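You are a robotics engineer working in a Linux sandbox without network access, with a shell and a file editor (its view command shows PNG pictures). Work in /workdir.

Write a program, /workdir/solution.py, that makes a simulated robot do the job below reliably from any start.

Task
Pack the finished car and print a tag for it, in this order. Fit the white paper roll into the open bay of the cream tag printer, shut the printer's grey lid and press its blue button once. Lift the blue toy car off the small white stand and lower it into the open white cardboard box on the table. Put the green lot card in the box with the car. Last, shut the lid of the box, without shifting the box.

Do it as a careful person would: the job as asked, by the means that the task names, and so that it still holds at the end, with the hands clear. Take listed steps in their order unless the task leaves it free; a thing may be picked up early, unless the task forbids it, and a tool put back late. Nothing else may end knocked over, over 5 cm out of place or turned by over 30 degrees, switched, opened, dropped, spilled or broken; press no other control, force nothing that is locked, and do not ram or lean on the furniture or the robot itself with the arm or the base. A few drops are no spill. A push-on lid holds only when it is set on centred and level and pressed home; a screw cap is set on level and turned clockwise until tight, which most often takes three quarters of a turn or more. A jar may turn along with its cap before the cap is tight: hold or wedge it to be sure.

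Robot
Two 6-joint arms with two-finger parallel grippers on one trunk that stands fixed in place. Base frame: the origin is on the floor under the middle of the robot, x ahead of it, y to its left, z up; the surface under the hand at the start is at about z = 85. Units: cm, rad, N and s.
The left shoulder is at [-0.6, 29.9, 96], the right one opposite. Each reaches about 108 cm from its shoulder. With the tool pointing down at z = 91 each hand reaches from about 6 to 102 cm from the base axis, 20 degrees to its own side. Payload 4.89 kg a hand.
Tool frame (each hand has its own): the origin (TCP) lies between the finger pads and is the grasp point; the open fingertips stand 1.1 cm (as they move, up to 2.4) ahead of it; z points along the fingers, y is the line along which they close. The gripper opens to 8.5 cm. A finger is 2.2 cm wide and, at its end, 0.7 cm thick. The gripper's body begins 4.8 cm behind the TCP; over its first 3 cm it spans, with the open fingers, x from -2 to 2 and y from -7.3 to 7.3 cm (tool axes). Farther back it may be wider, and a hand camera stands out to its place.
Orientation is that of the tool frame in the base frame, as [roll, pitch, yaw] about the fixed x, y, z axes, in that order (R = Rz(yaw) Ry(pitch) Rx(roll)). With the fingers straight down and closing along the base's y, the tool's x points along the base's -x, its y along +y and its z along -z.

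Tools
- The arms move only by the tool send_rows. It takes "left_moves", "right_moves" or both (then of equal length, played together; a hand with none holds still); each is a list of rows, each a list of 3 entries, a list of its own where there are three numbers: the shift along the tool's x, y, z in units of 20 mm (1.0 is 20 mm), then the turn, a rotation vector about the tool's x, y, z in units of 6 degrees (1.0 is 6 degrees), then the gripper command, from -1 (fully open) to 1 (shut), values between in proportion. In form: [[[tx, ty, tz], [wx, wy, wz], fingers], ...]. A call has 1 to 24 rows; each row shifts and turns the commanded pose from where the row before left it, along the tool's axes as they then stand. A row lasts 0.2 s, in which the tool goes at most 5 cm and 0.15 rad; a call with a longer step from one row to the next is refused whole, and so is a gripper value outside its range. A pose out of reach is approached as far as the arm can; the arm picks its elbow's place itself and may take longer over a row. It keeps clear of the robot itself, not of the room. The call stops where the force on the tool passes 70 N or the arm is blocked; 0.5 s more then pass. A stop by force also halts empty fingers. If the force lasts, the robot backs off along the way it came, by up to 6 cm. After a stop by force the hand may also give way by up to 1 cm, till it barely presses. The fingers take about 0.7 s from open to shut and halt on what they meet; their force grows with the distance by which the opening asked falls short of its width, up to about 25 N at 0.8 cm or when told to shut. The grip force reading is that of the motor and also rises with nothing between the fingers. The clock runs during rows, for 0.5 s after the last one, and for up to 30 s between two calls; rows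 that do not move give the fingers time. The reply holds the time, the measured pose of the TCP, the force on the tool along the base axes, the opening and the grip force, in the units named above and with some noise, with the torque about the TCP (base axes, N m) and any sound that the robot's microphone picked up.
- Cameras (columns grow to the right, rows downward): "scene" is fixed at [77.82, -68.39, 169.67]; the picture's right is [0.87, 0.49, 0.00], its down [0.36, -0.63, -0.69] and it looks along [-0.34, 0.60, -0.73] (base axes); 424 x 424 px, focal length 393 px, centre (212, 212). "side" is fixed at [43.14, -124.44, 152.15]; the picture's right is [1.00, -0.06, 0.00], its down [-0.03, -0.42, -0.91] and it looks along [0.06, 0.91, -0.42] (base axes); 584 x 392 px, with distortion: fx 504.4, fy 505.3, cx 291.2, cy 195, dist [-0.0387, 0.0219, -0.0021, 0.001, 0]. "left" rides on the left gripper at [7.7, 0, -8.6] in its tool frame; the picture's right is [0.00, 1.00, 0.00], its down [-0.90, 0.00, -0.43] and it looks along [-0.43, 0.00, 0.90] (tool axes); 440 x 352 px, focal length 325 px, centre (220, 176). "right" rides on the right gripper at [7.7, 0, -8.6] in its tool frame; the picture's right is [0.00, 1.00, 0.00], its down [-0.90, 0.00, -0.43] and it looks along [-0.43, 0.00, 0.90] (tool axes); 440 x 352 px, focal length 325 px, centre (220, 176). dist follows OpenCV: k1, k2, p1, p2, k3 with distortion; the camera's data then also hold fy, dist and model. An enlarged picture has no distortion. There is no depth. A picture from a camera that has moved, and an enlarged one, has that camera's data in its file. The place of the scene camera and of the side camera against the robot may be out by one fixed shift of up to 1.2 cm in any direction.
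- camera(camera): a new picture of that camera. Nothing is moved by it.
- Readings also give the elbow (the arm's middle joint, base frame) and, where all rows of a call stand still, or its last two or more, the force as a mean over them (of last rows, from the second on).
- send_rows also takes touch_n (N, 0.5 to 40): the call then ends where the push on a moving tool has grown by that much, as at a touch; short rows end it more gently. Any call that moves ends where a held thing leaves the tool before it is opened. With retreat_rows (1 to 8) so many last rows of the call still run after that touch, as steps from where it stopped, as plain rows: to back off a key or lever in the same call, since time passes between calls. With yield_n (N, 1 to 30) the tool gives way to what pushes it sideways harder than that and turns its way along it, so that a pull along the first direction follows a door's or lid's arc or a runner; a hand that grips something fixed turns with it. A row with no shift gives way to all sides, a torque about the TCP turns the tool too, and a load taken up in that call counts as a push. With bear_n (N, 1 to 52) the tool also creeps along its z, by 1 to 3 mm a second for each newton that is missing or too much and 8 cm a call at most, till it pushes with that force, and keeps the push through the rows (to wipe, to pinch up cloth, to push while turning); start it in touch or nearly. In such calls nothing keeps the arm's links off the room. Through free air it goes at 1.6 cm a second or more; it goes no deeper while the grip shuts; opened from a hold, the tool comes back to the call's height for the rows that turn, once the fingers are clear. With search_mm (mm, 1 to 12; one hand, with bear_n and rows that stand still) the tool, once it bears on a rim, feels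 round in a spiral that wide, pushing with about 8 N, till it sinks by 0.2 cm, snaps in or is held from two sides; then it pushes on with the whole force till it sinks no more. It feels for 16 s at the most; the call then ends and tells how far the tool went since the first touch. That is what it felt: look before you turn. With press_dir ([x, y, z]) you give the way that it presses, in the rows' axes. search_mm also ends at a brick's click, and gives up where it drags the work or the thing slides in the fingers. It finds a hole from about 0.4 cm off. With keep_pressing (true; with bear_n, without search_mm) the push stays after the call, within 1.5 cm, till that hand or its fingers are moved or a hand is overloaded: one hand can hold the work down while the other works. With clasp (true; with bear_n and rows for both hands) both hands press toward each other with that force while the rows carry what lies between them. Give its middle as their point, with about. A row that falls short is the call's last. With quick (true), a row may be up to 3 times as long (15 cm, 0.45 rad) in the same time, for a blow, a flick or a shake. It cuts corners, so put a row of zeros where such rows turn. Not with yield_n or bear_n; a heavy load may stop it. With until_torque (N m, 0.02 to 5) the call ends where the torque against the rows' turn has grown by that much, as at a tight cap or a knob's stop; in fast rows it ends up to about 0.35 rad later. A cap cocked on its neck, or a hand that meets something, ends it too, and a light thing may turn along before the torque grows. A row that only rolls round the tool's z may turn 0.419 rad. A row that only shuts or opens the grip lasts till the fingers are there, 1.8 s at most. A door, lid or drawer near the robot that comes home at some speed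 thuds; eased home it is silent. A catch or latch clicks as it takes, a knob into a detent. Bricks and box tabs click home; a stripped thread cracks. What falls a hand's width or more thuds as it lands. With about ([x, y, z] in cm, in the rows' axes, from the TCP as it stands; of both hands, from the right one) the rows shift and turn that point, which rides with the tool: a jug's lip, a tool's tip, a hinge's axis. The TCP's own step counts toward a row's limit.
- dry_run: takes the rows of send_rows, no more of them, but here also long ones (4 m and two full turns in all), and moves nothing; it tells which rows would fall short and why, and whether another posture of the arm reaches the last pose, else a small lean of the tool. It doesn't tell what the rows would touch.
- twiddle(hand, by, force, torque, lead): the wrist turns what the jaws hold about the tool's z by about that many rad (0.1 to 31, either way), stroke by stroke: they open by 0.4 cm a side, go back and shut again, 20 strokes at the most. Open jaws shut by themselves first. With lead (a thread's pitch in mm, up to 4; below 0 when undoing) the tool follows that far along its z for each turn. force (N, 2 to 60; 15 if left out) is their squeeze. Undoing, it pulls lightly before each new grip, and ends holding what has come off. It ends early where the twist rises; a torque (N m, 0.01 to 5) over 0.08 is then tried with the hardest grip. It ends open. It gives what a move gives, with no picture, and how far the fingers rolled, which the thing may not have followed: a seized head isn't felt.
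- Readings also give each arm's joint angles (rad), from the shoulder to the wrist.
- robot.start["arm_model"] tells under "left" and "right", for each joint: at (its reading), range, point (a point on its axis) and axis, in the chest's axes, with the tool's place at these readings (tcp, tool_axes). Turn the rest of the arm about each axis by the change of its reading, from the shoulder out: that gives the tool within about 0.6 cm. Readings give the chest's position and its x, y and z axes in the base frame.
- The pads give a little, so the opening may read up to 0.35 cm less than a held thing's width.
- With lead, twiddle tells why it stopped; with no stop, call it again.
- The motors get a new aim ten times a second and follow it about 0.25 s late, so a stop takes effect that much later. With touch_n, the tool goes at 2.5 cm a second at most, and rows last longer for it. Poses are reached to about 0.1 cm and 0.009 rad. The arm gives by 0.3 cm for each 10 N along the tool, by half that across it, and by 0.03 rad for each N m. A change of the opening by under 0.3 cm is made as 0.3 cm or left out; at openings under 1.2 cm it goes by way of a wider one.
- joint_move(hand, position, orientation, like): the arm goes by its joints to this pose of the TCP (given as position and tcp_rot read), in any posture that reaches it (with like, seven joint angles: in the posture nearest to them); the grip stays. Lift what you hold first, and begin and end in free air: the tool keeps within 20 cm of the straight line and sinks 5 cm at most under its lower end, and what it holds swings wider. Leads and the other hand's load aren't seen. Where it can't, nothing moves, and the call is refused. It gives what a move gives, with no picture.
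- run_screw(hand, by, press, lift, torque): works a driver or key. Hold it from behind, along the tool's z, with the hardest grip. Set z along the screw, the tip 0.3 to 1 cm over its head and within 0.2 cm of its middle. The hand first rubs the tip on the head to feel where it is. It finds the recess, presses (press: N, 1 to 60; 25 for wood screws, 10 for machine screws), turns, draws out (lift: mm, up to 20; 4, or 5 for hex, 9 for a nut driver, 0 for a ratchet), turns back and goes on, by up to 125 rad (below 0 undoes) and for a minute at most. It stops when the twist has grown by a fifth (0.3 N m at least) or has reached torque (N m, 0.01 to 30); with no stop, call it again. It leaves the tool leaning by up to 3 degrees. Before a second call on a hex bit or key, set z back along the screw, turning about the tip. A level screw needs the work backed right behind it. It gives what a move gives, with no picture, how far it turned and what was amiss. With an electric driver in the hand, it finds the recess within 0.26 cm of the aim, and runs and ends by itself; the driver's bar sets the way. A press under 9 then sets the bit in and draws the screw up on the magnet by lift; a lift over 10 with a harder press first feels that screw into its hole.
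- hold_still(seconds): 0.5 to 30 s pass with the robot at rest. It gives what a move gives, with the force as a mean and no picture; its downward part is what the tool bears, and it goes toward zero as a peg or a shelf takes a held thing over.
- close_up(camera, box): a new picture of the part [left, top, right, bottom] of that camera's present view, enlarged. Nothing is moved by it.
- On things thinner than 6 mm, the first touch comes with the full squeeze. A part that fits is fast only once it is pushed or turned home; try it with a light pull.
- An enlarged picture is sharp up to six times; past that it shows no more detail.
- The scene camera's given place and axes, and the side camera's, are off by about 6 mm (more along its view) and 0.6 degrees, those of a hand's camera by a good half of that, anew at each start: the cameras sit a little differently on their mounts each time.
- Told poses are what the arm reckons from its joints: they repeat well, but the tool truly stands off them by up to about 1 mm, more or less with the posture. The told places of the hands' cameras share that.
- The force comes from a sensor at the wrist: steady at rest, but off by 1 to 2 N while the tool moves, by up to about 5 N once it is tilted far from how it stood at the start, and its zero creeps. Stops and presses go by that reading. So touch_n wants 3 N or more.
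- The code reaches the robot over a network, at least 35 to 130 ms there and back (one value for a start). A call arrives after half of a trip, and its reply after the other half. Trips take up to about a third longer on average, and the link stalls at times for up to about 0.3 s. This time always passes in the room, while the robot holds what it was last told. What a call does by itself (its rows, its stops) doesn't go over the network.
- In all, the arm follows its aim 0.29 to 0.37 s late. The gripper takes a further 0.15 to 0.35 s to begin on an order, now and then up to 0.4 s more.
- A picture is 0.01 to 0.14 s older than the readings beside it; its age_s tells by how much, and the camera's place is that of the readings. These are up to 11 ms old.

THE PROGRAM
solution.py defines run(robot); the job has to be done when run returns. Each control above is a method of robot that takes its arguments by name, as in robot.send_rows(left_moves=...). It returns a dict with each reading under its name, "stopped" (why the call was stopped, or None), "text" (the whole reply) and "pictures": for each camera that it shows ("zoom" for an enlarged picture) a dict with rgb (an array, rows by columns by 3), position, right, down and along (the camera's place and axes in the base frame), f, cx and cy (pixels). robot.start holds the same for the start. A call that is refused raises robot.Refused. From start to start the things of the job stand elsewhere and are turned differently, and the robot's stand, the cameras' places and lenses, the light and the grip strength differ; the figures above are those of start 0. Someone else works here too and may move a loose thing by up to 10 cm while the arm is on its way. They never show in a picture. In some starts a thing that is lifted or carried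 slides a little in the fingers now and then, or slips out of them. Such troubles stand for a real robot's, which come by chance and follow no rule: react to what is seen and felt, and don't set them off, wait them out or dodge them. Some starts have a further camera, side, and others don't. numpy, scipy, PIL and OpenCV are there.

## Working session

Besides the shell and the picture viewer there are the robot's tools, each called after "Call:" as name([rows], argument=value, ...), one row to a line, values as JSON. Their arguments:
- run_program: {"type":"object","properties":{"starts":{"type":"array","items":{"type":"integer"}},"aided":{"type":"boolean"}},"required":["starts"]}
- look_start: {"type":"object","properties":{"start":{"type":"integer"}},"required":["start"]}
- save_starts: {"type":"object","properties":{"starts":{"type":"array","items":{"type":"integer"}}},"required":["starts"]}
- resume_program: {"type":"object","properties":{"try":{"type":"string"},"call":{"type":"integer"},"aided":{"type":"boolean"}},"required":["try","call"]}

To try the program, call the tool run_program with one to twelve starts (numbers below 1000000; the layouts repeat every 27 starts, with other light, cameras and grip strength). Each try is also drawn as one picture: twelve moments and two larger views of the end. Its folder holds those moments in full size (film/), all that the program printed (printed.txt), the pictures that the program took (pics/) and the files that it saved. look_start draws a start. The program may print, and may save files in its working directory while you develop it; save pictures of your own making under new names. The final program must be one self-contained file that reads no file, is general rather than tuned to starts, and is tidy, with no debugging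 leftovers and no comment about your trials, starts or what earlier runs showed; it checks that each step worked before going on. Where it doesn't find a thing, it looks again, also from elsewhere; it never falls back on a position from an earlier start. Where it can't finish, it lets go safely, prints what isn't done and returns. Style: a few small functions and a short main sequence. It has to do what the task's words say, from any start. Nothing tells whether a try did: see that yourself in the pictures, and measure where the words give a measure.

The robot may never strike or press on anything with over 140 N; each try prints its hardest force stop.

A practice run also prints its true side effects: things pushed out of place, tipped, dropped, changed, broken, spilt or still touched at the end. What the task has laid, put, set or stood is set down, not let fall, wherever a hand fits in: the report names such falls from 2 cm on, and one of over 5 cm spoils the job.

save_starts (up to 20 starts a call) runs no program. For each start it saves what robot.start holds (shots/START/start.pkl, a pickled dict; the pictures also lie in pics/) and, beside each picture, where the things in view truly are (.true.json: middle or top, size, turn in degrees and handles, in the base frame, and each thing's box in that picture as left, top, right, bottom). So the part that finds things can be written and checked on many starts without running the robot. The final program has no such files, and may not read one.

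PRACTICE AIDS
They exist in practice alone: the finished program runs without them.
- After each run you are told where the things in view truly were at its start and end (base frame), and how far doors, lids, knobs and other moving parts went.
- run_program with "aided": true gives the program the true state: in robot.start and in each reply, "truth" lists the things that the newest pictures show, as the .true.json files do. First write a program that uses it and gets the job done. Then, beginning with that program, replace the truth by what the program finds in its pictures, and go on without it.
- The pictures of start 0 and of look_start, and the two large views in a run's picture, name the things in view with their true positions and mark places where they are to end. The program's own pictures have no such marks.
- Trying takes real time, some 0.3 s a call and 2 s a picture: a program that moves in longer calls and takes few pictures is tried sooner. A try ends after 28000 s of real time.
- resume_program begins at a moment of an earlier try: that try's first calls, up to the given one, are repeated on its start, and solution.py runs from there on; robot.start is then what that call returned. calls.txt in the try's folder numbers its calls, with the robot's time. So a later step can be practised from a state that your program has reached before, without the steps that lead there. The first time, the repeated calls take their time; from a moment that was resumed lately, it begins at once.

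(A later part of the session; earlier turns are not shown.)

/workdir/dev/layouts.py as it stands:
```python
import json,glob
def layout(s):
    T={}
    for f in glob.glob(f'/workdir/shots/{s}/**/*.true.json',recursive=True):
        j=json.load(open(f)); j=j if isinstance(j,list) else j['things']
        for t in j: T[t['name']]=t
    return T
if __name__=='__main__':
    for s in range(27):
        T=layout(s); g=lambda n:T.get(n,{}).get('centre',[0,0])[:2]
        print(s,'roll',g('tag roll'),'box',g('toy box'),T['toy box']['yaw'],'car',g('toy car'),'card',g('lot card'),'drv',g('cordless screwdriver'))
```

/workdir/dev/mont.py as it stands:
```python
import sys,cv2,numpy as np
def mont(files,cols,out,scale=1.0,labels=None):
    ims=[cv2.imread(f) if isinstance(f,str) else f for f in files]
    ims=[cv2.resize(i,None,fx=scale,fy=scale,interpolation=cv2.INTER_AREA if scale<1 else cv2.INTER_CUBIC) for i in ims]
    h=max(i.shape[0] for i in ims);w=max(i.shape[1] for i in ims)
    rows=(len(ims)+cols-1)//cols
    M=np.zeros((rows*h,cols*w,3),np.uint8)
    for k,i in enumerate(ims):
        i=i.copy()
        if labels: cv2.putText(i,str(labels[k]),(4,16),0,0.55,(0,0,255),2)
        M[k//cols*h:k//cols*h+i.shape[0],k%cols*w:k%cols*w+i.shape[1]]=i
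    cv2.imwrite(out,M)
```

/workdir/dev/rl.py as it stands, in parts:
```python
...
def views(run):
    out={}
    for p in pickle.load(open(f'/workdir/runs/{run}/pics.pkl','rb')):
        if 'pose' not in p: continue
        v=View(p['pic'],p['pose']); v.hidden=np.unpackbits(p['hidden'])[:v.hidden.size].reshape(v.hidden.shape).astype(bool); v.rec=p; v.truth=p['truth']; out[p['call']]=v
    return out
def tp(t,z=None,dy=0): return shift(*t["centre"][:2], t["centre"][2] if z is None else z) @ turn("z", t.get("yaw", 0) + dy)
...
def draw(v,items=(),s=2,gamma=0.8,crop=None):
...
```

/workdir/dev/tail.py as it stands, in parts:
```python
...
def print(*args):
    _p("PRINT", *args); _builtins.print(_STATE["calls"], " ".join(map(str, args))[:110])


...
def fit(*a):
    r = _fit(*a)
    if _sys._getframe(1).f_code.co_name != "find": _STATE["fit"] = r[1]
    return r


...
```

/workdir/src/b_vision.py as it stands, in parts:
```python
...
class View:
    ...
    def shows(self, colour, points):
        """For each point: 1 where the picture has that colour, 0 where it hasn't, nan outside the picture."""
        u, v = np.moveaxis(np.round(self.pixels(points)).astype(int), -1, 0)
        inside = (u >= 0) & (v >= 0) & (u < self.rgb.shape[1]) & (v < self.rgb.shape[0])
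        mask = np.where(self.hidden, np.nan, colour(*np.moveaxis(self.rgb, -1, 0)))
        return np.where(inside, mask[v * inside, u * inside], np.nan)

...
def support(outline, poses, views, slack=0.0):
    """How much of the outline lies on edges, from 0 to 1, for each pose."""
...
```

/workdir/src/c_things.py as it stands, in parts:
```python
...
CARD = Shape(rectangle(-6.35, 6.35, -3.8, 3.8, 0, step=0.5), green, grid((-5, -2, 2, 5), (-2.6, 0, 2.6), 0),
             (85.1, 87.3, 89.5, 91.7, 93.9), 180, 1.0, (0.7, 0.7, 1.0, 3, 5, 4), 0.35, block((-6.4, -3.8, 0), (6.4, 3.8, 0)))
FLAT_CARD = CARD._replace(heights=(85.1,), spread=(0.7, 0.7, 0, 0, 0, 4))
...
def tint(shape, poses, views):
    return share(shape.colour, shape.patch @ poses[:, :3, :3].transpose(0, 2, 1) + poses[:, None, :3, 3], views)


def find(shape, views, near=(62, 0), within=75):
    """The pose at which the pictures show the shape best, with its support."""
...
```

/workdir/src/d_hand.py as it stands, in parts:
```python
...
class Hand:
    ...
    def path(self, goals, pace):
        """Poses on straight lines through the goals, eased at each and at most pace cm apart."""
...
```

```bash
cd /workdir && cat dev/tail.py && cat dev/lg.sh dev/pp.py && cut -c1-220 runs/033_start23/log.txt | head -150; ls runs/033_start23
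```

```text
# ---- development logging (not part of the final program) ----
import pickle as _pickle, traceback as _traceback, builtins as _builtins, sys as _sys, time as _time
np.set_printoptions(precision=2, suppress=True, linewidth=170)
_TRUTH, _PICS, _STATE, _HANDS = {}, [], {"calls": 0, "t": 0}, {}
_LOG = open("log.txt", "w")


def _p(*args):
    _builtins.print(f"[{_STATE['calls']}]", *args, file=_LOG, flush=True)


def print(*args):
    _p("PRINT", *args); _builtins.print(_STATE["calls"], " ".join(map(str, args))[:110])


def _true_pose(name):
    T = _TRUTH
    tp = lambda t, z=None, dy=0: shift(*t["centre"][:2], t["centre"][2] if z is None else z) @ turn("z", t.get("yaw", 0) + dy)
    try:
        if name == "roll": return shift(*T["tag roll"]["centre"]) @ shift(z=3)
        if name == "lying": return tp(T["tag roll"])
        if name == "printer": return shift(*T["print button"]["centre"][:2], 93.9)
        if name == "car": return tp(T["toy car"], None, 90) @ shift(1.87, 0, 2.7)
        if name == "card": return tp(T["lot card"])
        if name == "box": return tp(T["toy box"], 93.7) @ shift(0, 5.6, 0)
        if name == "screwdriver": return shift(*T["cordless screwdriver"]["centre"][:2], 105)
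    except KeyError:
        return None


def _name(shape):
    for n, S in ("roll", ROLL), ("lying", LYING_ROLL), ("printer", PRINTER), ("car", CAR), ("card", CARD), ("card", FLAT_CARD), ("screwdriver", DRIVER):
        if shape is S: return n
    return "box"


def _log(tag, shape, pose, quality):
    n = _name(shape); P = _true_pose(n)
    if pose is None: return _p(f"{tag} {n}: none")
    e = "" if P is None else f"err {(inv(P) @ pose)[:3, 3]} {(heading(inv(P) @ pose) + shape.period / 2) % max(shape.period, 1e-6) - shape.period / 2:.1f}"
    _p(f"{tag} {n} q {quality:.2f} at {pose[:3, 3]} {heading(pose):.0f} {e}")


_find, _fit, _share, _sight, _reseat, _touch, _see, _attempt, _by_room = find, fit, share, Thing.sight, Hand.reseat, Hand.touch, Hand.see, attempt, by_room
_NAMES = {"roll": "tag roll", "car": "toy car", "card": "lot card"}
_MIDDLE = {"roll": (0, 0, -3), "car": (-1.87, 0, -2.7), "card": (0, 0, 0)}


def find(shape, views, *a, **k):
    r = _find(shape, views, *a, **k)
    if _sys._getframe(1).f_code.co_name != "sight": _log("find", shape, *r)
    else: _STATE["found"] = r[1]
    return r


def fit(*a):
    r = _fit(*a)
    if _sys._getframe(1).f_code.co_name != "find": _STATE["fit"] = r[1]
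    return r


def share(colour, points, views):
    r = _share(colour, points, views)
    if np.ndim(r) == 0: _p("share", colour.__name__, round(float(r), 3))
    return r


def by_room(options, room, enough=2.5):
    r = _by_room(options, room, enough)
    _p("room", len(r), "of", len(options), round(room(r[0]), 2) if r else None)
    return r


def _s(self, *views):
    try:
        pose = _sight(self, *views)
    except Mishap:
        _p("lost", self.name, _STATE["fit"], _STATE["found"]); raise
    _log(_sys._getframe(1).f_code.co_name + f" (other {_STATE['found']:.2f})", self.shape, pose, _STATE["fit"])
    return pose


def _r(self, outline, views):
    before = self.load.seat
    try:
        _reseat(self, outline, views)
    finally:
        D = self.load.seat @ inv(before); n = self.load.thing.name
        mid = apply(self.pose @ self.load.seat, _MIDDLE[n]); true = _TRUTH.get(_NAMES[n], {})
        _p(f"reseat {n} q {_STATE['fit']:.2f} by {D[:3, 3]} pivot {np.degrees(np.arctan2(D[0, 2], D[0, 0])):.1f} middle err {(mid - true.get('centre', mid)) @ self.pose[:3, :3]} tilt {np.degrees(np.arccos(abs((self.pose @ self.load.seat)[2, 2]))):.0f} true {true.get('tilt')}")


def _t(self, goal, force):
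    r = _touch(self, goal, force); _p("touch short", round(r, 2)); return r


def _v(self, *a, **k):
    v = _see(self, *a, **k)
    _PICS[-1].update(pose=v.pose, hidden=np.packbits(v.hidden), hand_pose=self.pose, seat=self.load and self.load.seat, other=(self.other.pose, self.other.width, self.other.load and self.other.load.seat))
    return v


_lib = look_into_box


def look_into_box(bench, *a):
    v = _lib(bench, *a); _log(f"BOXMEAN{len(a)} lid {bench.lid} true {_TRUTH.get('box lid', {}).get('now')}", bench.box.shape, bench.box.pose, 0); return v


def attempt(robot, bench, act, *a):
    _p("==", act.__name__, "t", _STATE["t"], "cpu", round(_time.process_time(), 1)); _HANDS.update(left=bench.left, right=bench.right)
    return _attempt(robot, bench, act, *a)


Thing.sight, Hand.reseat, Hand.touch, Hand.see = _s, _r, _t, _v


class _Spy:
    def __init__(self, robot):
        self.robot, self.start, self.Refused, self.shown, self.seats = robot, robot.start, robot.Refused, {}, {}
        self.take(robot.start, "start")

    def take(self, reply, what):
        truth = reply.get("truth") or []
        _STATE["t"] = reply.get("t", _STATE["t"])
        held = {_NAMES[h.load.thing.name]: h for h in _HANDS.values() if h.load}
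        for t in truth if isinstance(truth, list) else truth["things"]:
            if t.get("centre", t.get("top"))[1] > 70: continue
            _TRUTH[t["name"]] = t
            if t["name"] in ("car roof", "parts tray") or any(w in t["name"] for w in ("wheel", "screw ", " screw", "cord")) and "driver" not in t["name"]: continue
            if t["name"] in held:
                s = held[t["name"]].side
                if s + "_position" in reply:
                    local = (np.array(t["centre"]) - reply[s + "_position"]) @ Rotation.from_euler("xyz", reply[s + "_tcp_rot"]).as_matrix()
                    old = self.seats.get((t["name"], s))
                    if old is None or abs(local - old).max() > 0.2:
                        self.seats[t["name"], s] = local
                        _p(f"t={reply.get('t')} SEAT {t['name']} {s} {local} z {t['centre'][2]} tilt {t.get('tilt')} w {reply[s + '_gripper_width']}", "" if old is None else "SLID")
                continue
            for s in ("left", "right"): self.seats.pop((t["name"], s), None)
            key = [*t.get("centre", t.get("top")), t.get("tilt", 0) / 10, t.get("now", 0) / 6 if "lid" in t["name"] else 0]
            old = self.shown.setdefault(t["name"], key)
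            if max(abs(a - b) for a, b in zip(key, old)) > 0.25:
                self.shown[t["name"]] = key
                _p(f"t={reply.get('t')} TRUTH {t['name']} {key[:3]} by {np.linalg.norm(np.subtract(key[:3], old[:3])):.1f} yaw {t.get('yaw')} tilt {t.get('tilt')} now {t.get('now')}")
        text = reply.get("text", "")
        heard = [l for l in text.split("\n") if l.startswith("heard")]
        if reply.get("stopped") or heard:
            _p(f"t={reply.get('t')} {what} stopped={(reply.get('stopped') or '').replace('the force on the tool changed by as much as was asked', 'TOUCH').split('; the commanded')[0][:170]} {heard} w={reply.get('left_gripper_width')},{reply.get('right_gripper_width')}")
        if what == "dry_run" and "every row is in reach" not in text: _p("DRY", text.replace("\n", " | ")[:300])
        if what == "send_rows" and "short" in text: _p("SHORT", [l for l in text.split("\n") if "short" in l])
        for name, pic in (reply.get("pictures") or {}).items():
            _PICS.append(dict(call=_STATE["calls"], hand=name, pic=pic, truth=dict(_TRUTH)))
        return reply

    def __getattr__(self, name):
        def call(**args):
            _STATE["calls"] += 1
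            return self.take(getattr(self.robot, name)(**args), name)
        return call


_run = run


def run(robot):
    try:
        _run(_Spy(robot))
    except Exception:
        _p(_traceback.format_exc()[-900:]); _builtins.print('EXC', _STATE['calls'], _traceback.format_exc().strip().split('\n')[-1][:160])
    _p("end t", _STATE["t"])
    _pickle.dump(_PICS, open("pics.pkl", "wb"))


def _resumed(robot):
    pics = {s: robot.camera(camera=s)["pictures"][s] for s in ("left", "right")}
    robot.start = dict(robot.start, pictures=pics)
    return Bench(robot)
#!/bin/bash
# usage: lg.sh RUN [pattern]  - brief log of each start
for d in /workdir/runs/$1_start*; do echo "### $(basename $d)"; grep -v "^ *\(File\|~\|\^\|_run\|step\|raise\|Traceback\)" $d/log.txt | grep -E "${2:-.}" | cut -c1-190; done
# usage: pp.py run_dir_glob cols scale [calls...]  -> view/m1.png of the pictures the program took
import sys,glob,pickle; sys.path.insert(0,'/workdir/dev')
from mont import mont
d=sorted(glob.glob(f'/workdir/runs/{sys.argv[1]}'))[0]
P=[p for p in pickle.load(open(d+'/pics.pkl','rb')) if p['hand'] in('left','right','zoom')]
print([p['call'] for p in P])
if len(sys.argv)>4: P=[p for p in P if str(p['call']) in sys.argv[4:]]
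mont([p['pic']['rgb'][...,::-1].copy() for p in P],int(sys.argv[2]),'/workdir/view/m1.png',float(sys.argv[3]),labels=[f"{p['call']} {p['hand']}" for p in P])
[2] == load_roll t 0.0 cpu 0.6
[16] find roll q 0.84 at [ 37.88 -28.19  90.48] 0 err [ 0.08 -0.19 -0.52] 0.0
[16] find lying q 0.40 at [ 57.16 -47.31  96.16] 180 err [26.27  7.57  8.16] 60.7
[16] find printer q 0.76 at [ 77.54 -28.92  93.98] 0 err [ 0.04 -0.02  0.08] 0.1
[16] find car q 0.75 at [59.9  35.52 94.12] 55 err [-0.1  -0.23 -0.08] 0.2
[16] find card q 0.62 at [ 39.2  -38.88  85.94] 90 err [ 1.88  0.3  -5.76] 0.3
[16] find box q 0.52 at [47.43  9.89 93.7 ] -96 err [ 0.11  0.16 -0.  ] -0.8
[16] find screwdriver q 0.43 at [ 63.99 -11.28 105.  ] 0 err [0.49 0.22 0.  ] 0.0
[18] check (other 0.77) printer q 0.77 at [ 77.5  -28.86  94.03] -0 err [-0.    0.04  0.13] -0.1
[20] room 13 of 13 3.81
[24] check (other 0.77) roll q 0.78 at [ 37.88 -27.92  90.75] 0 err [ 0.08  0.08 -0.25] 0.0
[26] check (other 0.72) roll q 0.72 at [ 37.78 -28.06  91.  ] 0 err [-0.02 -0.06 -0.  ] 0.0
[27] t=44.9 TRUTH lot card [40.0, -36.0, 91.7] by 1.5 yaw -74.0 tilt 31 now None
[28] t=47.0 TRUTH lot card [40.2, -35.8, 91.7] by 0.3 yaw -72.0 tilt 35 now None
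[28] room 36 of 36 7.12
[30] t=53.5 SEAT tag roll left [-0.23 -0.01  2.85] z 112.7 tilt 36 w 5.6 
[30] t=53.5 TRUTH lot card [44.5, -35.3, 85.0] by 8.0 yaw -91.0 tilt 0 now None
[34] reseat roll q 0.60 by [-0.08 -0.    0.19] pivot -3.5 middle err [ 0.03  0.1  -0.05] tilt 41 true 42
[38] t=68.8 SEAT tag roll right [-0.04 -0.06  2.86] z 97.5 tilt 42 w 6.0 
[44] t=85.0 SEAT tag roll right [ 0.05 -0.13  3.4 ] z 96.7 tilt 90 w 6.0 SLID
[45] t=88.7 send_rows stopped=stopped in row 16 (right hand): TOUCH [] w=8.52,6.0
[45] touch short 0.99
[47] t=91.0 TRUTH tag roll [84.2, -25.7, 89.2] by 46.5 yaw 0.0 tilt 90 now None
[51] check (other 0.78) printer q 0.78 at [ 77.51 -28.85  94.02] 0 err [0.01 0.05 0.12] 0.0
[51] share pale 1.0
[51] == shut_printer t 95.8 cpu 5.8
[55] t=109.2 TRUTH printer lid [85.2, -25.5, 94.9] by 5.2 yaw None tilt None now 12.4
[56] t=111.5 TRUTH printer lid [85.1, -25.5, 93.9] by 1.0 yaw None tilt None now -0.0
[56] t=111.5 send_rows stopped=stopped in row 8 (right hand): TOUCH ['heard: click'] w=8.52,0.0
[56] touch short 0.86
[60] check (other 0.52) printer q 0.52 at [ 77.45 -28.83  94.07] 0 err [-0.05  0.07  0.17] 0.0
[60] share pale 0.0
[60] == print_tag t 117.2 cpu 6.0
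[63] t=124.3 send_rows stopped=stopped in row 9 (right hand): TOUCH ['heard: click'] w=8.52,0.0
[63] touch short 0.36
[67] check (other 0.54) printer q 0.54 at [ 77.57 -28.81  93.87] 0 err [ 0.07  0.09 -0.03] 0.2
[67] share pale 0.714
[67] == pack_car t 129.5 cpu 6.2
[72] check (other 0.50) box q 0.68 at [47.14  9.63 93.7 ] -95 err [ 0.39 -0.1  -0.  ] 0.1
[76] check (other 0.65) box q 0.65 at [47.27 10.05 93.7 ] -95 err [-0.04 -0.01 -0.  ] -0.2
[76] BOXMEAN2 lid 100.0 true 100.0 box q 0.00 at [47.21  9.84 93.7 ] -95 err [ 0.18 -0.06 -0.  ] -0.1
[76] room 2 of 2 8.45
[79] check (other 0.64) car q 0.64 at [59.86 35.89 93.61] 56 err [ 0.18  0.02 -0.59] 0.8
[81] check (other 0.56) car q 0.57 at [59.63 35.49 94.42] 55 err [-0.28 -0.03  0.22] -0.3
[84] t=168.2 SEAT toy car left [0.94 0.03 3.41] z 112.6 tilt 0 w 5.64 
[92] reseat car q 0.46 by [-0.29 -0.    0.02] pivot 0.5 middle err [-0.05 -0.06 -0.24] tilt 10 true 10
[95] lower_into_box (other 0.62) box q 0.62 at [47.53 10.18 93.7 ] -95 err [-0.19  0.23 -0.  ] -0.3
[97] lower_into_box (other 0.32) box q 0.51 at [47.52 10.23 93.7 ] -95 err [-0.24  0.23 -0.  ] -0.2
[100] t=194.3 send_rows stopped=stopped in row 6 (left hand): TOUCH [] w=5.64,8.52
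[100] touch short 1.36
[101] t=195.4 TRUTH toy car [41.0, 10.4, 88.9] by 29.8 yaw 175.0 tilt 0 now None
[107] check (other 0.69) box q 0.69 at [47.24  9.78 93.7 ] -95 err [ 0.11  0.18 -0.  ] 0.8
[107] BOXMEAN1 lid 100.0 true 100.9 box q 0.00 at [47.24  9.78 93.7 ] -95 err [ 0.11  0.18 -0.  ] 0.8
[107] find car q 0.80 at [40.93  8.49 91.51] -95 err [ 0.04  0.09 -0.09] 0.3
[107] == pack_card t 210.7 cpu 7.9
[112] check (other 0.68) box q 0.68 at [47.19 10.07 93.7 ] -95 err [-0.17  0.1  -0.  ] 0.6
[116] check (other 0.00) box q 0.74 at [47.06  9.6  93.7 ] -95 err [ 0.31  0.02 -0.  ] 1.0
[116] BOXMEAN2 lid 100.0 true 100.9 box q 0.00 at [47.12  9.84 93.7 ] -95 err [ 0.07  0.06 -0.  ] 0.8
[124] check (other 0.72) card q 0.34 at [ 44.62 -35.35  85.1 ] 89 err [0.05 0.12 0.1 ] 0.1
[124] room 63 of 63 15.49
[129] t=263.4 send_rows stopped=stopped in row 8 (right hand): TOUCH [] w=8.52,5.04
[129] touch short 2.12
[130] t=266.8 TRUTH lot card [39.1, -38.0, 85.0] by 6.0 yaw -103.0 tilt 0 now None
[130] t=266.8 TRUTH tape measure [30.6, -38.6, 88.4] by 8.6 yaw -64.0 tilt 1 now None
[133] check (other 0.74) card q 0.38 at [ 39.17 -38.04  85.1 ] 77 err [-0.    0.17  0.1 ] 0.4
[133] room 63 of 63 15.49
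[138] t=288.7 send_rows stopped=stopped in row 11 (right hand): TOUCH [] w=8.52,5.04
[138] touch short 1.04
[139] t=292.1 TRUTH lot card [31.0, -39.2, 85.0] by 8.2 yaw -115.0 tilt 0 now None
[139] t=292.1 TRUTH tape measure [24.4, -37.7, 88.3] by 6.3 yaw -95.0 tilt 12 now None
[140] t=None TRUTH tape measure [23.6, -37.7, 88.0] by 0.9 yaw -94.0 tilt 27 now None
[141] t=296.4 send_rows stopped= ['heard: thud, thud'] w=8.52,4.92
[142] check (other 0.80) card q 0.41 at [ 31.09 -39.17  85.1 ] 65 err [-0.11  0.16  0.1 ] 0.5
[142] room 63 of 63 15.49
[147] t=312.1 send_rows stopped=stopped in row 11 (right hand): TOUCH [] w=8.52,4.92
[147] touch short 1.07
[148] t=315.0 TRUTH lot card [27.6, -38.5, 85.0] by 3.5 yaw -140.0 tilt 0 now None
[151] check (other 0.80) card q 0.55 at [ 27.73 -38.45  85.1 ] 41 err [-0.07  0.12  0.1 ] 0.6
[151] room 63 of 63 15.49
[155] t=332.5 send_rows stopped=stopped in row 11 (right hand): TOUCH [] w=8.52,4.92
[155] touch short 1.07
[156] t=334.4 TRUTH lot card [26.9, -37.9, 85.0] by 0.9 yaw -148.0 tilt 0 now None
[159] check (other 0.79) card q 0.79 at [ 27.  -37.9  85.1] 32 err [-0.08  0.05  0.1 ] 0.3
[159] room 63 of 63 15.49
[163] t=351.0 send_rows stopped=stopped in row 11 (right hand): TOUCH [] w=8.52,4.92
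[163] touch short 1.06
[164] t=352.5 TRUTH lot card [26.8, -37.6, 85.0] by 0.3 yaw -152.0 tilt 0 now None
[167] check (other 0.15) card q 0.75 at [ 26.92 -37.58  85.1 ] 28 err [-0.11  0.04  0.1 ] 0.1
[167] room 63 of 63 15.49
[171] t=368.6 send_rows stopped=stopped in row 10 (right hand): TOUCH [] w=8.52,4.96
[171] touch short 1.06
[174] t=374.1 TRUTH lot card [26.5, -37.3, 85.0] by 0.4 yaw -156.0 tilt 0 now None
[175] check (other 0.78) card q 0.78 at [ 26.68 -37.36  85.1 ] 24 err [-0.14  0.13  0.1 ] 0.1
[175] room 63 of 63 15.49
[179] t=385.9 send_rows stopped=stopped in row 10 (right hand): TOUCH [] w=8.52,4.92
[179] touch short 1.07
[183] check (other 0.79) card q 0.79 at [ 26.65 -37.19  85.1 ] 21 err [-0.14  0.04  0.1 ] 0.1
[183] room 63 of 63 15.49
[187] t=402.7 send_rows stopped=stopped in row 11 (right hand): TOUCH [] w=8.52,4.92
[187] touch short 1.09
[191] check (other 0.77) card q 0.77 at [ 26.67 -37.15  85.1 ] 19 err [-0.14  0.11  0.1 ] 0.1
[191] room 63 of 63 15.49
[196] check (other 0.72) card q 0.72 at [ 26.53 -36.91  85.1 ] 19 err [-0.09 -0.17  0.1 ] 0.2
[198] t=426.1 TRUTH lot card [26.8, -37.6, 86.2] by 1.3 yaw -160.0 tilt 14 now None
[199] t=428.5 SEAT lot card right [-4.04 -0.02  4.81] z 96.2 tilt 14 w 0.04 
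[202] t=434.1 SEAT lot card right [-3.93 -0.1   5.13] z 113.1 tilt 56 w 0.04 SLID
[209] reseat card q 0.57 by [0.51 0.   0.13] pivot 0.6 middle err [ 0.4   0.05 -0.17] tilt 70 true 70
[212] lower_into_box (other 0.54) box q 0.55 at [46.9   9.47 93.7 ] -95 err [ 0.46 -0.12 -0.  ] 1.0
[214] lower_into_box (other 0.53) box q 0.60 at [46.86  9.48 93.7 ] -95 err [ 0.45 -0.16 -0.  ] 1.4
[216] t=458.1 SEAT lot card right [-3.73 -0.02  5.31] z 89.8 tilt 72 w 0.04 SLID
[216] touch short 0.04
[217] t=459.3 TRUTH lot card [45.3, 10.1, 89.0] by 51.2 yaw -96.0 tilt 70 now None
[218] t=463.2 TRUTH lot card [45.2, 10.1, 88.9] by 0.1 yaw -95.0 tilt 66 now None
[224] check (other 0.62) box q 0.67 at [47.24  9.75 93.7 ] -95 err [ 0.14  0.18 -0.  ] 0.9
[224] BOXMEAN1 lid 100.0 true 100.9 box q 0.00 at [47.24  9.75 93.7 ] -95 err [ 0.14  0.18 -0.  ] 0.9
[224] share green 0.105
[224] == shut_box t 477.6 cpu 50.0
[224] room 2 of 2 14.91
[229] t=493.3 TRUTH box lid [41.0, 10.6, 94.2] by 9.2 yaw None tilt None now 5.3
[231] t=496.3 TRUTH box lid [40.9, 10.6, 93.6] by 0.6 yaw None tilt None now -0.0
[231] t=496.3 send_rows stopped=stopped in row 8 (left hand): TOUCH ['heard: thud'] w=0.0,8.48
[231] touch short 1.0
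[236] share pale 1.0
[236] share blue 0.0
[242] PRINT All done.
[242] end t 513.5
calls.txt
film
film.png
log.txt
pics
pics.pkl
printed.txt
solution.py
```

```bash
cd /workdir && python3 dev/pp.py '033_start23' 2 1.3 5 8 12 15 ; cat dev/rl.py; grep -h "find card" runs/03[3]_*/log.txt runs/025_*/log.txt | cut -c1-120
```

```text
[0, 0, 1, 2, 5, 8, 12, 15, 18, 24, 26, 33, 34, 51, 60, 67, 72, 76, 79, 81, 90, 91, 92, 95, 97, 107, 112, 116, 121, 124, 133, 142, 151, 159, 167, 175, 183, 191, 196, 207, 208, 209, 212, 214, 224, 236]
# loader of the views of a run (dev/tail.py format)
import pickle,glob,sys
for f in sorted(glob.glob('/workdir/src/[a-e]_*.py')): exec(open(f).read())
sys.path.insert(0,'/workdir/dev')
from mont import mont
np.set_printoptions(precision=2,suppress=True,linewidth=170)
def views(run):
    out={}
    for p in pickle.load(open(f'/workdir/runs/{run}/pics.pkl','rb')):
        if 'pose' not in p: continue
        v=View(p['pic'],p['pose']); v.hidden=np.unpackbits(p['hidden'])[:v.hidden.size].reshape(v.hidden.shape).astype(bool); v.rec=p; v.truth=p['truth']; out[p['call']]=v
    return out
def tp(t,z=None,dy=0): return shift(*t["centre"][:2], t["centre"][2] if z is None else z) @ turn("z", t.get("yaw", 0) + dy)
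def true_box(v): return tp(v.truth['toy box'],93.7)@shift(0,5.6,0)
def err(T,P):
    D=inv(T)@P; return np.array([*D[:3,3],heading(D)])
def draw(v,items=(),s=2,gamma=0.8,crop=None):
    im=cv2.resize((np.clip(v.rgb*0.85,0,1)**gamma*255).astype(np.uint8)[...,::-1],None,fx=s,fy=s,interpolation=cv2.INTER_CUBIC)
    allp=[]
    for (o,T),col in zip(items,[(0,0,255),(0,160,0),(255,0,255),(255,0,0)]*3):
        for u in v.pixels(apply(T,o[:,0] if o.ndim==3 else o)):
            if abs(u).max()<5000: cv2.circle(im,tuple(int(x) for x in np.round((u+0.5)*s-0.5)),1,col,-1); allp.append((u+.5)*s)
    if crop:
        c=np.mean(allp,0).astype(int); x=int(np.clip(c[0]-crop//2,0,im.shape[1]-crop)); y=int(np.clip(c[1]-crop//2,0,im.shape[0]-crop)); im=im[y:y+crop,x:x+crop]
    return im
[16] find card q 0.75 at [ 39.04 -42.04  91.93] 90 err [0.04 0.04 0.23] -0.0
[16] find card q 0.62 at [ 38.87 -36.93  91.65] 89 err [-0.07 -0.03 -0.05] -0.8
[16] find card q 0.72 at [ 38.55 -37.08  91.87] 89 err [ 0.08 -0.35  0.17] -0.7
[16] find card q 0.71 at [ 39.03 -32.07  91.97] 89 err [0.07 0.03 0.27] -1.0
[16] find card q 0.75 at [ 38.73 -41.99  91.87] 89 err [-0.01 -0.27  0.17] -0.7
[16] find card q 0.62 at [ 39.2  -38.88  85.94] 90 err [ 1.88  0.3  -5.76] 0.3
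[16] find card q 0.82 at [ 39.28 -41.91  91.1 ] 90 err [-0.09  0.28 -0.6 ] 0.0
[16] find card q 0.75 at [ 39.05 -32.    91.94] 89 err [0.   0.15 0.24] -0.7
[16] find card q 0.77 at [ 38.96 -42.07  91.86] 90 err [ 0.07 -0.04  0.16] 0.0
[293] find card q 0.85 at [42.3  48.   85.04] 9 err [-0.18  0.14  0.04] -0.5
[16] find card q 0.76 at [ 38.93 -36.79  91.84] 90 err [-0.21 -0.07  0.14] 0.3
[16] find card q 0.76 at [ 44.22 -42.    92.11] 90 err [-0.    0.32  0.41] -0.2
[16] find card q 0.65 at [ 39.19 -36.9   92.01] 89 err [-0.1   0.29  0.31] -0.8
[16] find card q 0.68 at [ 43.46 -37.14  91.78] 90 err [ 0.14 -0.54  0.08] -0.1
[16] find card q 0.83 at [ 44.06 -31.94  91.69] 90 err [-0.06  0.16 -0.01] -0.5
[16] find card q 0.65 at [ 44.06 -41.94  91.72] 90 err [-0.06  0.16  0.02] -0.3
[16] find card q 0.73 at [ 43.73 -41.79  91.58] 90 err [-0.21 -0.27 -0.12] -0.1
```

```bash
cd /workdir && cat > dev/t_card23.py <<'E'
import sys; sys.path.insert(0,'/workdir/dev')
from rl import *
V=views('033_start23'); vs=[V[c] for c in (5,8,12,15)]
T=tp(vs[-1].truth['lot card'])
P,q=find(CARD,vs); print(P[:3,3],q, np.degrees(np.arccos(P[2,2])))
P2,q2=fit(CARD.outline,T,CARD.spread,vs); print(P2[:3,3],q2,tint(CARD,P2[None],vs),tint(CARD,P[None],vs))
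for v in vs: print(support(CARD.outline,np.array([P,P2,T]),[v]))
mont([draw(v,[(CARD.outline,P),(CARD.outline,P2)],s=2) for v in vs],2,'/workdir/view/m1.png',0.8)
E
python3 dev/t_card23.py
```

```text
[ 39.2  -38.88  85.94] 0.6198567867279052 19.655236173447495
[ 39.12 -36.97  91.93] 0.6051529884338379 [0.5] [0.92]
[0. 0. 0.]
[0. 0. 0.]
[0.62 0.61 0.28]
[0. 0. 0.]
```

View /workdir/view/m1.png

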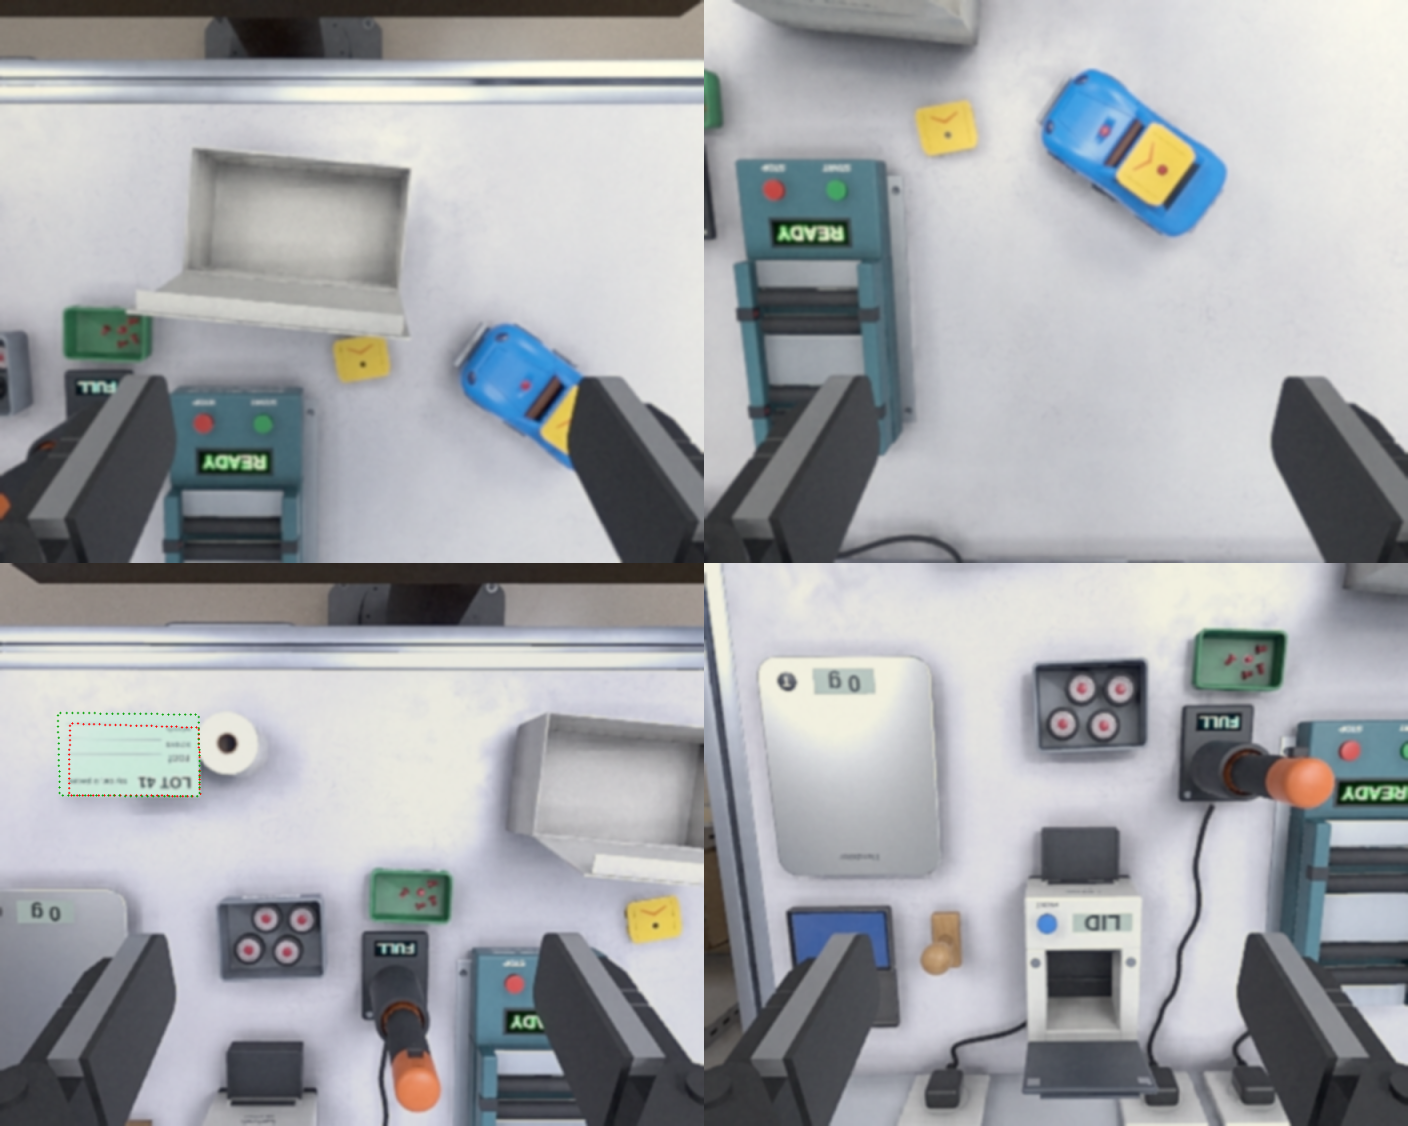

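```bash
cd /workdir && cat > dev/t_card2.py <<'E'
import sys; sys.path.insert(0,'/workdir/dev')
from rl import *
import os
HIGH=CARD._replace(heights=(91.7,),spread=(0.7,0.7,0.2,0,0,4))
for d in sorted(glob.glob('/workdir/runs/02[0-5]_*')+glob.glob('/workdir/runs/033_*')):
    r=os.path.basename(d)
    if not os.path.exists(d+'/pics.pkl'): continue
    try: V=views(r)
    except Exception as e: print(r,'x'); continue
    cs=sorted(V)[:4]
    if len(cs)<4 or cs[-1]>20: continue
    vs=[V[c] for c in cs]
    if 'lot card' not in vs[-1].truth: continue
    T=tp(vs[-1].truth['lot card'])
    P,q=find(HIGH,vs); P2,q2=find(FLAT_CARD,vs)
    print(r,'high',round(q,2),(P-T)[:3,3],'tint',tint(HIGH,P[None],vs),'flat',round(q2,2), 'seen',[int(np.isfinite(v.shows(green,T[None,:3,3]))[0]) for v in vs])
E
python3 dev/t_card2.py; python3 dev/layouts.py | head -40
```

```text
020_start15 high 0.67 [ 0.26 -0.06 -0.28] tint [1.] flat 0.39 seen [0, 0, 1, 0]
020_start17 high 0.61 [-0.09  0.07 -0.2 ] tint [1.] flat 0.33 seen [0, 0, 1, 0]
020_start7 high 0.69 [ 0.17  0.05 -0.05] tint [1.] flat 0.6 seen [0, 0, 1, 0]
020_start8 high 0.67 [0.01 0.46 0.03] tint [1.] flat 0.55 seen [0, 0, 1, 0]
021_start0 high 0.63 [0.1  0.22 0.32] tint [1.] flat 0.61 seen [0, 0, 1, 0]
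022_start1 high 0.49 [-0.05 -0.9  -0.18] tint [1.] flat 0.44 seen [0, 0, 1, 0]
022_start10 high 0.54 [-0.03 -0.09 -0.56] tint [0.95] flat 0.39 seen [0, 0, 1, 0]
022_start11 high 0.49 [-0.15 -1.09 -0.09] tint [0.93] flat 0.48 seen [0, 0, 1, 0]
022_start3 high 0.53 [ 0.01 -0.5   0.07] tint [1.] flat 0.49 seen [0, 0, 1, 0]
022_start4 high 0.49 [ 0.01 -0.   -0.63] tint [0.86] flat 0.37 seen [0, 0, 1, 0]
023_start13 high 0.6 [ 0.03 -0.59  0.14] tint [1.] flat 0.54 seen [0, 0, 1, 0]
023_start14 high 0.69 [0.02 0.16 0.81] tint [1.] flat 0.55 seen [0, 0, 1, 0]
023_start25 high 0.72 [0.18 0.19 1.18] tint [1.] flat 0.6 seen [0, 0, 1, 0]
024_start14 high 0.66 [0.02 0.28 1.09] tint [1.] flat 0.52 seen [0, 0, 1, 0]
024_start15 high 0.67 [ 0.3  -0.08  0.23] tint [1.] flat 0.44 seen [0, 0, 1, 0]
024_start25 high 0.7 [0.13 0.09 0.89] tint [1.] flat 0.61 seen [0, 0, 1, 0]
025_start22 high 0.59 [-0.04  0.25  0.16] tint [1.] flat 0.49 seen [0, 0, 1, 0]
025_start26 high 0.64 [-0.09  0.22 -0.39] tint [1.] flat 0.53 seen [0, 0, 1, 0]
025_start29 high 0.59 [ 0.28  0.06 -0.15] tint [1.] flat 0.38 seen [0, 0, 1, 0]
025_start31 high 0.59 [ 0.28  0.14 -0.08] tint [1.] flat 0.57 seen [0, 0, 1, 0]
025_start32 high 0.53 [-0.57 -0.06 -0.25] tint [1.] flat 0.32 seen [0, 0, 1, 0]
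025_start36 high 0.69 [ 0.18 -0.05  0.23] tint [1.] flat 0.42 seen [0, 0, 1, 0]
025_start37 high 0.55 [ 0.12  0.17 -0.33] tint [1.] flat 0.31 seen [0, 0, 1, 0]
025_start39 high 0.6 [-0.24  0.5  -0.08] tint [1.] flat 0.35 seen [0, 0, 1, 0]
033_start13 high 0.59 [ 0.03 -0.6   0.12] tint [1.] flat 0.54 seen [0, 0, 1, 0]
033_start16 high 0.55 [-0.03  0.25 -0.04] tint [1.] flat 0.52 seen [0, 0, 1, 0]
033_start19 high 0.66 [-0.36  0.03 -0.12] tint [1.] flat 0.55 seen [0, 0, 1, 0]
033_start20 high 0.62 [0.08 0.16 1.26] tint [1.] flat 0.49 seen [0, 0, 1, 0]
033_start21 high 0.68 [-0.22  0.5   0.94] tint [1.] flat 0.48 seen [0, 0, 1, 0]
033_start23 high 0.48 [ 0.21  0.01 -0.31] tint [0.67] flat 0.56 seen [0, 0, 1, 0]
033_start24 high 0.68 [ 0.32 -0.37 -0.49] tint [1.] flat 0.57 seen [0, 0, 1, 0]
033_start25 high 0.67 [0.2  0.19 1.17] tint [1.] flat 0.57 seen [0, 0, 1, 0]
0 roll [44.0, -15.0] box [36.6, 1.7] -81.0 car [58.7, 34.2] card [39.0, -37.0] drv [63.5, -11.5]
1 roll [36.9, -9.1] box [37.0, 11.1] -1.0 car [58.7, 34.2] card [38.9, -37.0] drv [63.5, -11.5]
2 roll [45.8, -23.6] box [41.8, -1.9] 177.0 car [63.7, 29.2] card [44.0, -42.0] drv [68.5, -16.5]
3 roll [47.9, -18.2] box [38.6, 8.6] -14.0 car [58.7, 39.2] card [38.9, -32.0] drv [63.5, -6.5]
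4 roll [46.9, -21.1] box [48.0, 3.7] 171.0 car [58.7, 34.2] card [39.0, -37.0] drv [63.5, -11.5]
5 roll [49.1, -25.5] box [46.9, -5.5] -87.0 car [63.7, 34.2] card [43.9, -37.0] drv [68.5, -11.5]
6 roll [50.1, -13.1] box [43.6, 7.7] 110.0 car [63.7, 39.2] card [44.0, -32.0] drv [0, 0]
7 roll [40.2, -6.4] box [44.4, 10.7] 92.0 car [58.7, 34.2] card [39.0, -37.0] drv [63.5, -11.5]
8 roll [38.3, -10.6] box [34.4, 14.5] -89.0 car [58.7, 34.2] card [38.9, -37.0] drv [63.5, -11.5]
9 roll [49.7, -21.3] box [46.2, -1.7] -89.0 car [63.7, 39.2] card [43.9, -32.0] drv [68.5, -6.5]
10 roll [41.0, -30.2] box [41.4, 2.6] 1.0 car [63.7, 29.2] card [43.9, -42.0] drv [68.5, -16.5]
11 roll [42.8, -9.8] box [39.7, 12.4] 125.0 car [58.7, 34.2] card [39.0, -37.0] drv [63.5, -11.5]
12 roll [46.4, -25.5] box [43.0, 2.2] -65.0 car [63.7, 29.2] card [44.0, -42.0] drv [68.5, -16.5]
13 roll [44.2, -6.0] box [38.5, 21.0] 127.0 car [58.7, 29.2] card [39.0, -42.0] drv [63.5, -16.5]
14 roll [43.4, -4.2] box [36.5, 18.6] -94.0 car [58.7, 39.2] card [39.0, -32.0] drv [63.5, -6.5]
15 roll [47.4, -8.5] box [46.4, 22.1] -89.0 car [63.7, 39.2] card [43.9, -32.0] drv [68.5, -6.5]
16 roll [45.6, -26.8] box [38.9, 12.9] -117.0 car [58.7, 34.2] card [38.9, -37.0] drv [63.5, -11.5]
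17 roll [48.0, -8.7] box [43.7, 9.8] -6.0 car [63.7, 34.2] card [44.0, -37.0] drv [68.5, -11.5]
18 roll [38.7, -23.2] box [43.5, 4.1] 106.0 car [63.7, 34.2] card [43.9, -37.0] drv [68.5, -11.5]
19 roll [33.5, -13.9] box [39.7, 9.0] 46.0 car [58.7, 34.2] card [38.9, -37.0] drv [63.5, -11.5]
20 roll [47.7, -19.6] box [41.3, 14.9] 87.0 car [58.7, 39.2] card [39.0, -32.0] drv [63.5, -6.5]
21 roll [44.6, -15.9] box [39.5, 12.5] 115.0 car [58.7, 29.2] card [39.0, -42.0] drv [63.5, -16.5]
22 roll [35.9, -18.5] box [38.1, 2.2] 10.0 car [58.7, 29.2] card [39.0, -42.0] drv [63.5, -16.5]
23 roll [37.8, -28.0] box [41.7, 10.5] -95.0 car [58.7, 34.2] card [38.9, -37.0] drv [63.5, -11.5]
24 roll [39.4, -13.5] box [35.5, 2.8] 71.0 car [58.7, 29.2] card [39.0, -42.0] drv [63.5, -16.5]
25 roll [42.5, -9.9] box [42.0, 28.8] -80.0 car [58.7, 39.2] card [38.9, -32.0] drv [63.5, -6.5]
26 roll [35.3, -22.8] box [35.9, -3.3] 111.0 car [58.7, 34.2] card [39.0, -37.0] drv [63.5, -11.5]
```

```bash
cd /workdir && sed -n '/== pack_card/,/== shut_box/p' runs/033_start25/log.txt | cut -c1-260; cat dev/ik.py | head -60
```

```text
[106] == pack_card t 216.2 cpu 8.4
[111] check (other 0.66) box q 0.66 at [47.39 30.01 93.7 ] -80 err [-0.1   0.21 -0.  ] -0.6
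[115] check (other 0.62) box q 0.66 at [47.44 29.6  93.7 ] -79 err [ 0.31  0.18 -0.  ] -0.2
[115] BOXMEAN2 lid 100.0 true 101.2 box q 0.00 at [47.41 29.8  93.7 ] -79 err [ 0.1  0.2 -0. ] -0.4
[123] check (other 0.85) card q 0.85 at [ 38.98 -32.06  91.79] 90 err [0.06 0.08 0.09] -0.1
[127] check (other 0.88) card q 0.87 at [ 38.97 -32.05  91.78] 89 err [0.05 0.07 0.08] -0.5
[129] t=268.7 TRUTH lot card [38.5, -31.9, 92.3] by 0.7 yaw -90.0 tilt 21 now None
[130] t=271.2 SEAT lot card right [0.05 0.01 4.77] z 102.4 tilt 21 w 0.04 
[136] DRY left hand would fall short: row 10, 11, 12, 13, 14, 15, 16 (row 10: the arm would meet the other arm; short by 0.5 cm and 0.07 rad; no clear posture reaches the last pose from here; it does with the tool turned by [0.367, -0.367, 0.0] rad about the b
[137] DRY left hand would fall short: row 11, 12, 13, 14, 15 (row 11: the arm would meet the other arm; short by 0.7 cm and 0.105 rad; no clear posture reaches the last pose from here; it does with the tool turned by [0.227, -0.122, 0.0] rad about the base axe
[138] DRY left hand would fall short: row 11, 12, 13, 14, 15, 16, 17, 18 (row 11: the arm would meet the other arm; short by 1.1 cm and 0.122 rad; no clear posture reaches the last pose from here; it does with the tool turned by [0.262, -0.454, 0.0] rad about 
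[139] DRY left hand would fall short: row 12, 13, 14 (row 12: the arm would meet the other arm; short by 0.8 cm and 0.035 rad; no clear posture reaches the last pose from here; it does with the tool turned by [0.017, 0.244, -0.07] rad about the base axes)
[145] reseat card q 0.67 by [0.18 0.   0.14] pivot -0.1 middle err [ 0.18 -0.07  0.02] tilt 70 true 70
[148] lower_into_box (other 0.54) box q 0.56 at [47.67 29.35 93.7 ] -80 err [ 0.6   0.36 -0.  ] -0.5
[150] lower_into_box (other 0.60) box q 0.60 at [47.66 29.38 93.7 ] -79 err [ 0.57  0.36 -0.  ] -0.2
[152] touch short 0.07
[153] t=307.0 TRUTH lot card [45.4, 29.5, 89.0] by 61.9 yaw 101.0 tilt 71 now None
[154] SHORT ['right hand out of reach, approached as far as the arm can: row 11 (row 11: the arm would meet the other arm; short by 1.2 cm and 0.0 rad)']
[154] PRINT Trouble: the right hand didn't get through: out of reach
[156] SHORT ['right hand out of reach, approached as far as the arm can: row 2 (row 2: the arm would meet the other arm; short by 0.9 cm and 0.0 rad)']
[157] SHORT ['right hand out of reach, approached as far as the arm can: row 1 (row 1: the arm would meet the other arm; short by 2.7 cm and 0.0 rad)']
[170] check (other 0.62) box q 0.67 at [47.52 29.8  93.7 ] -79 err [ 0.13  0.31 -0.  ] -0.2
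[170] BOXMEAN1 lid 100.0 true 101.2 box q 0.00 at [47.52 29.8  93.7 ] -79 err [ 0.13  0.31 -0.  ] -0.2
[170] share green 0.096
[170] == shut_box t 339.9 cpu 10.1
# offline arm model (design aid)
import pickle,glob,sys
for f in sorted(glob.glob('/workdir/src/[a-d]_*.py')): exec(open(f).read())
np.set_printoptions(precision=1,suppress=True,linewidth=170)
M=pickle.load(open('/workdir/shots/0/start.pkl','rb'))['arm_model']
J=[0,1,3,4,5,6]
def fk(side,q,full=False):
    m=M[side]; T=shift(z=96); axes=[];pts=[]
    for j,a in zip(J,q):
        p=np.array(m['point'][j]); w=np.array(m['axis'][j]); w=w/np.linalg.norm(w)
        axes.append(T[:3,:3]@w); pts.append(apply(T,p))
        R=np.eye(4); R[:3,:3]=Rotation.from_rotvec(w*(a-m['at'][j])).as_matrix()
        T=T@shift(*p)@R@shift(*-p)
    E=shift(*m['tcp']); E[:3,:3]=Rotation.from_matrix(np.transpose(m['tool_axes'])).as_matrix()
    return (T@E,np.array(axes),np.array(pts)) if full else T@E
def ik(side,q,goal):
    lo,hi=np.array([M[side]['range'][j] for j in J]).T
    for _ in range(25):
        T,w,p=fk(side,q,True)
        e=np.r_[(goal-T)[:3,3],20*Rotation.from_matrix(goal[:3,:3]@T[:3,:3].T).as_rotvec()]
        if abs(e).max()<0.02: break
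        A=np.vstack([np.cross(w,T[:3,3]-p).T,20*w.T])
        d=np.linalg.solve(A.T@A+0.5*np.eye(6),A.T@e); q=np.clip(q+d*min(1,0.3/abs(d).max()),lo,hi)
    return q,abs(e).max()
class Sim(Hand):
    def __init__(s,side):
        s.side=side; s.sign=1 if side=='left' else -1; s.q=np.array([M[side]['at'][j] for j in J]); s.pose=fk(side,s.q); s.load=None; s.width=8.5
    def go(s,*goals,show=False):
        worst=0; Q=[]; low=999
        for P in s.path(list(goals),4):
            s.q,e=ik(s.side,s.q,P); worst=max(worst,e); Q.append(s.q); low=min(low,fk(s.side,s.q,True)[2][3:,2].min())
        s.pose=goals[-1]; Q=np.degrees(Q)
        if show: print(s.side,'err',round(worst,2),'q',Q[-1],'min',Q.min(0),'max',Q.max(0),'step',abs(np.diff(Q,axis=0)).max().round(1),'lowest wrist',round(low,1))
        return worst
if __name__=='__main__':
    for z,yaw in (122,-135),(122,-125):
        r,l=Sim('right'),Sim('left')
        pick=shift(39,-37,91.7)@turn('z',-90)@shift(0,1.9,1.3)@turn('x',-72)@DOWN@shift(z=-2.4)
        r.go(*r.way(pick),show=True)
        give=shift(52,-16,z)@turn('z',yaw)@turn('x',-90)@DOWN
        r.go(*r.way(give),show=True); print(fk('right',r.q,True)[2])
        for flip in 'x','y':
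            l=Sim('left'); l.go(*l.way(shift(42,52,122)@DOWN)); take=give@shift(z=9.5)@turn(flip,180)
            l.go(*l.way(take@shift(z=-7)),take,show=True); print(fk('left',l.q,True)[2].tolist().__len__(),fk('left',l.q,True)[2][2:])
            l.go(take@shift(z=-7)); l.go(*l.way(shift(42,10,116)@DOWN),show=True)
```

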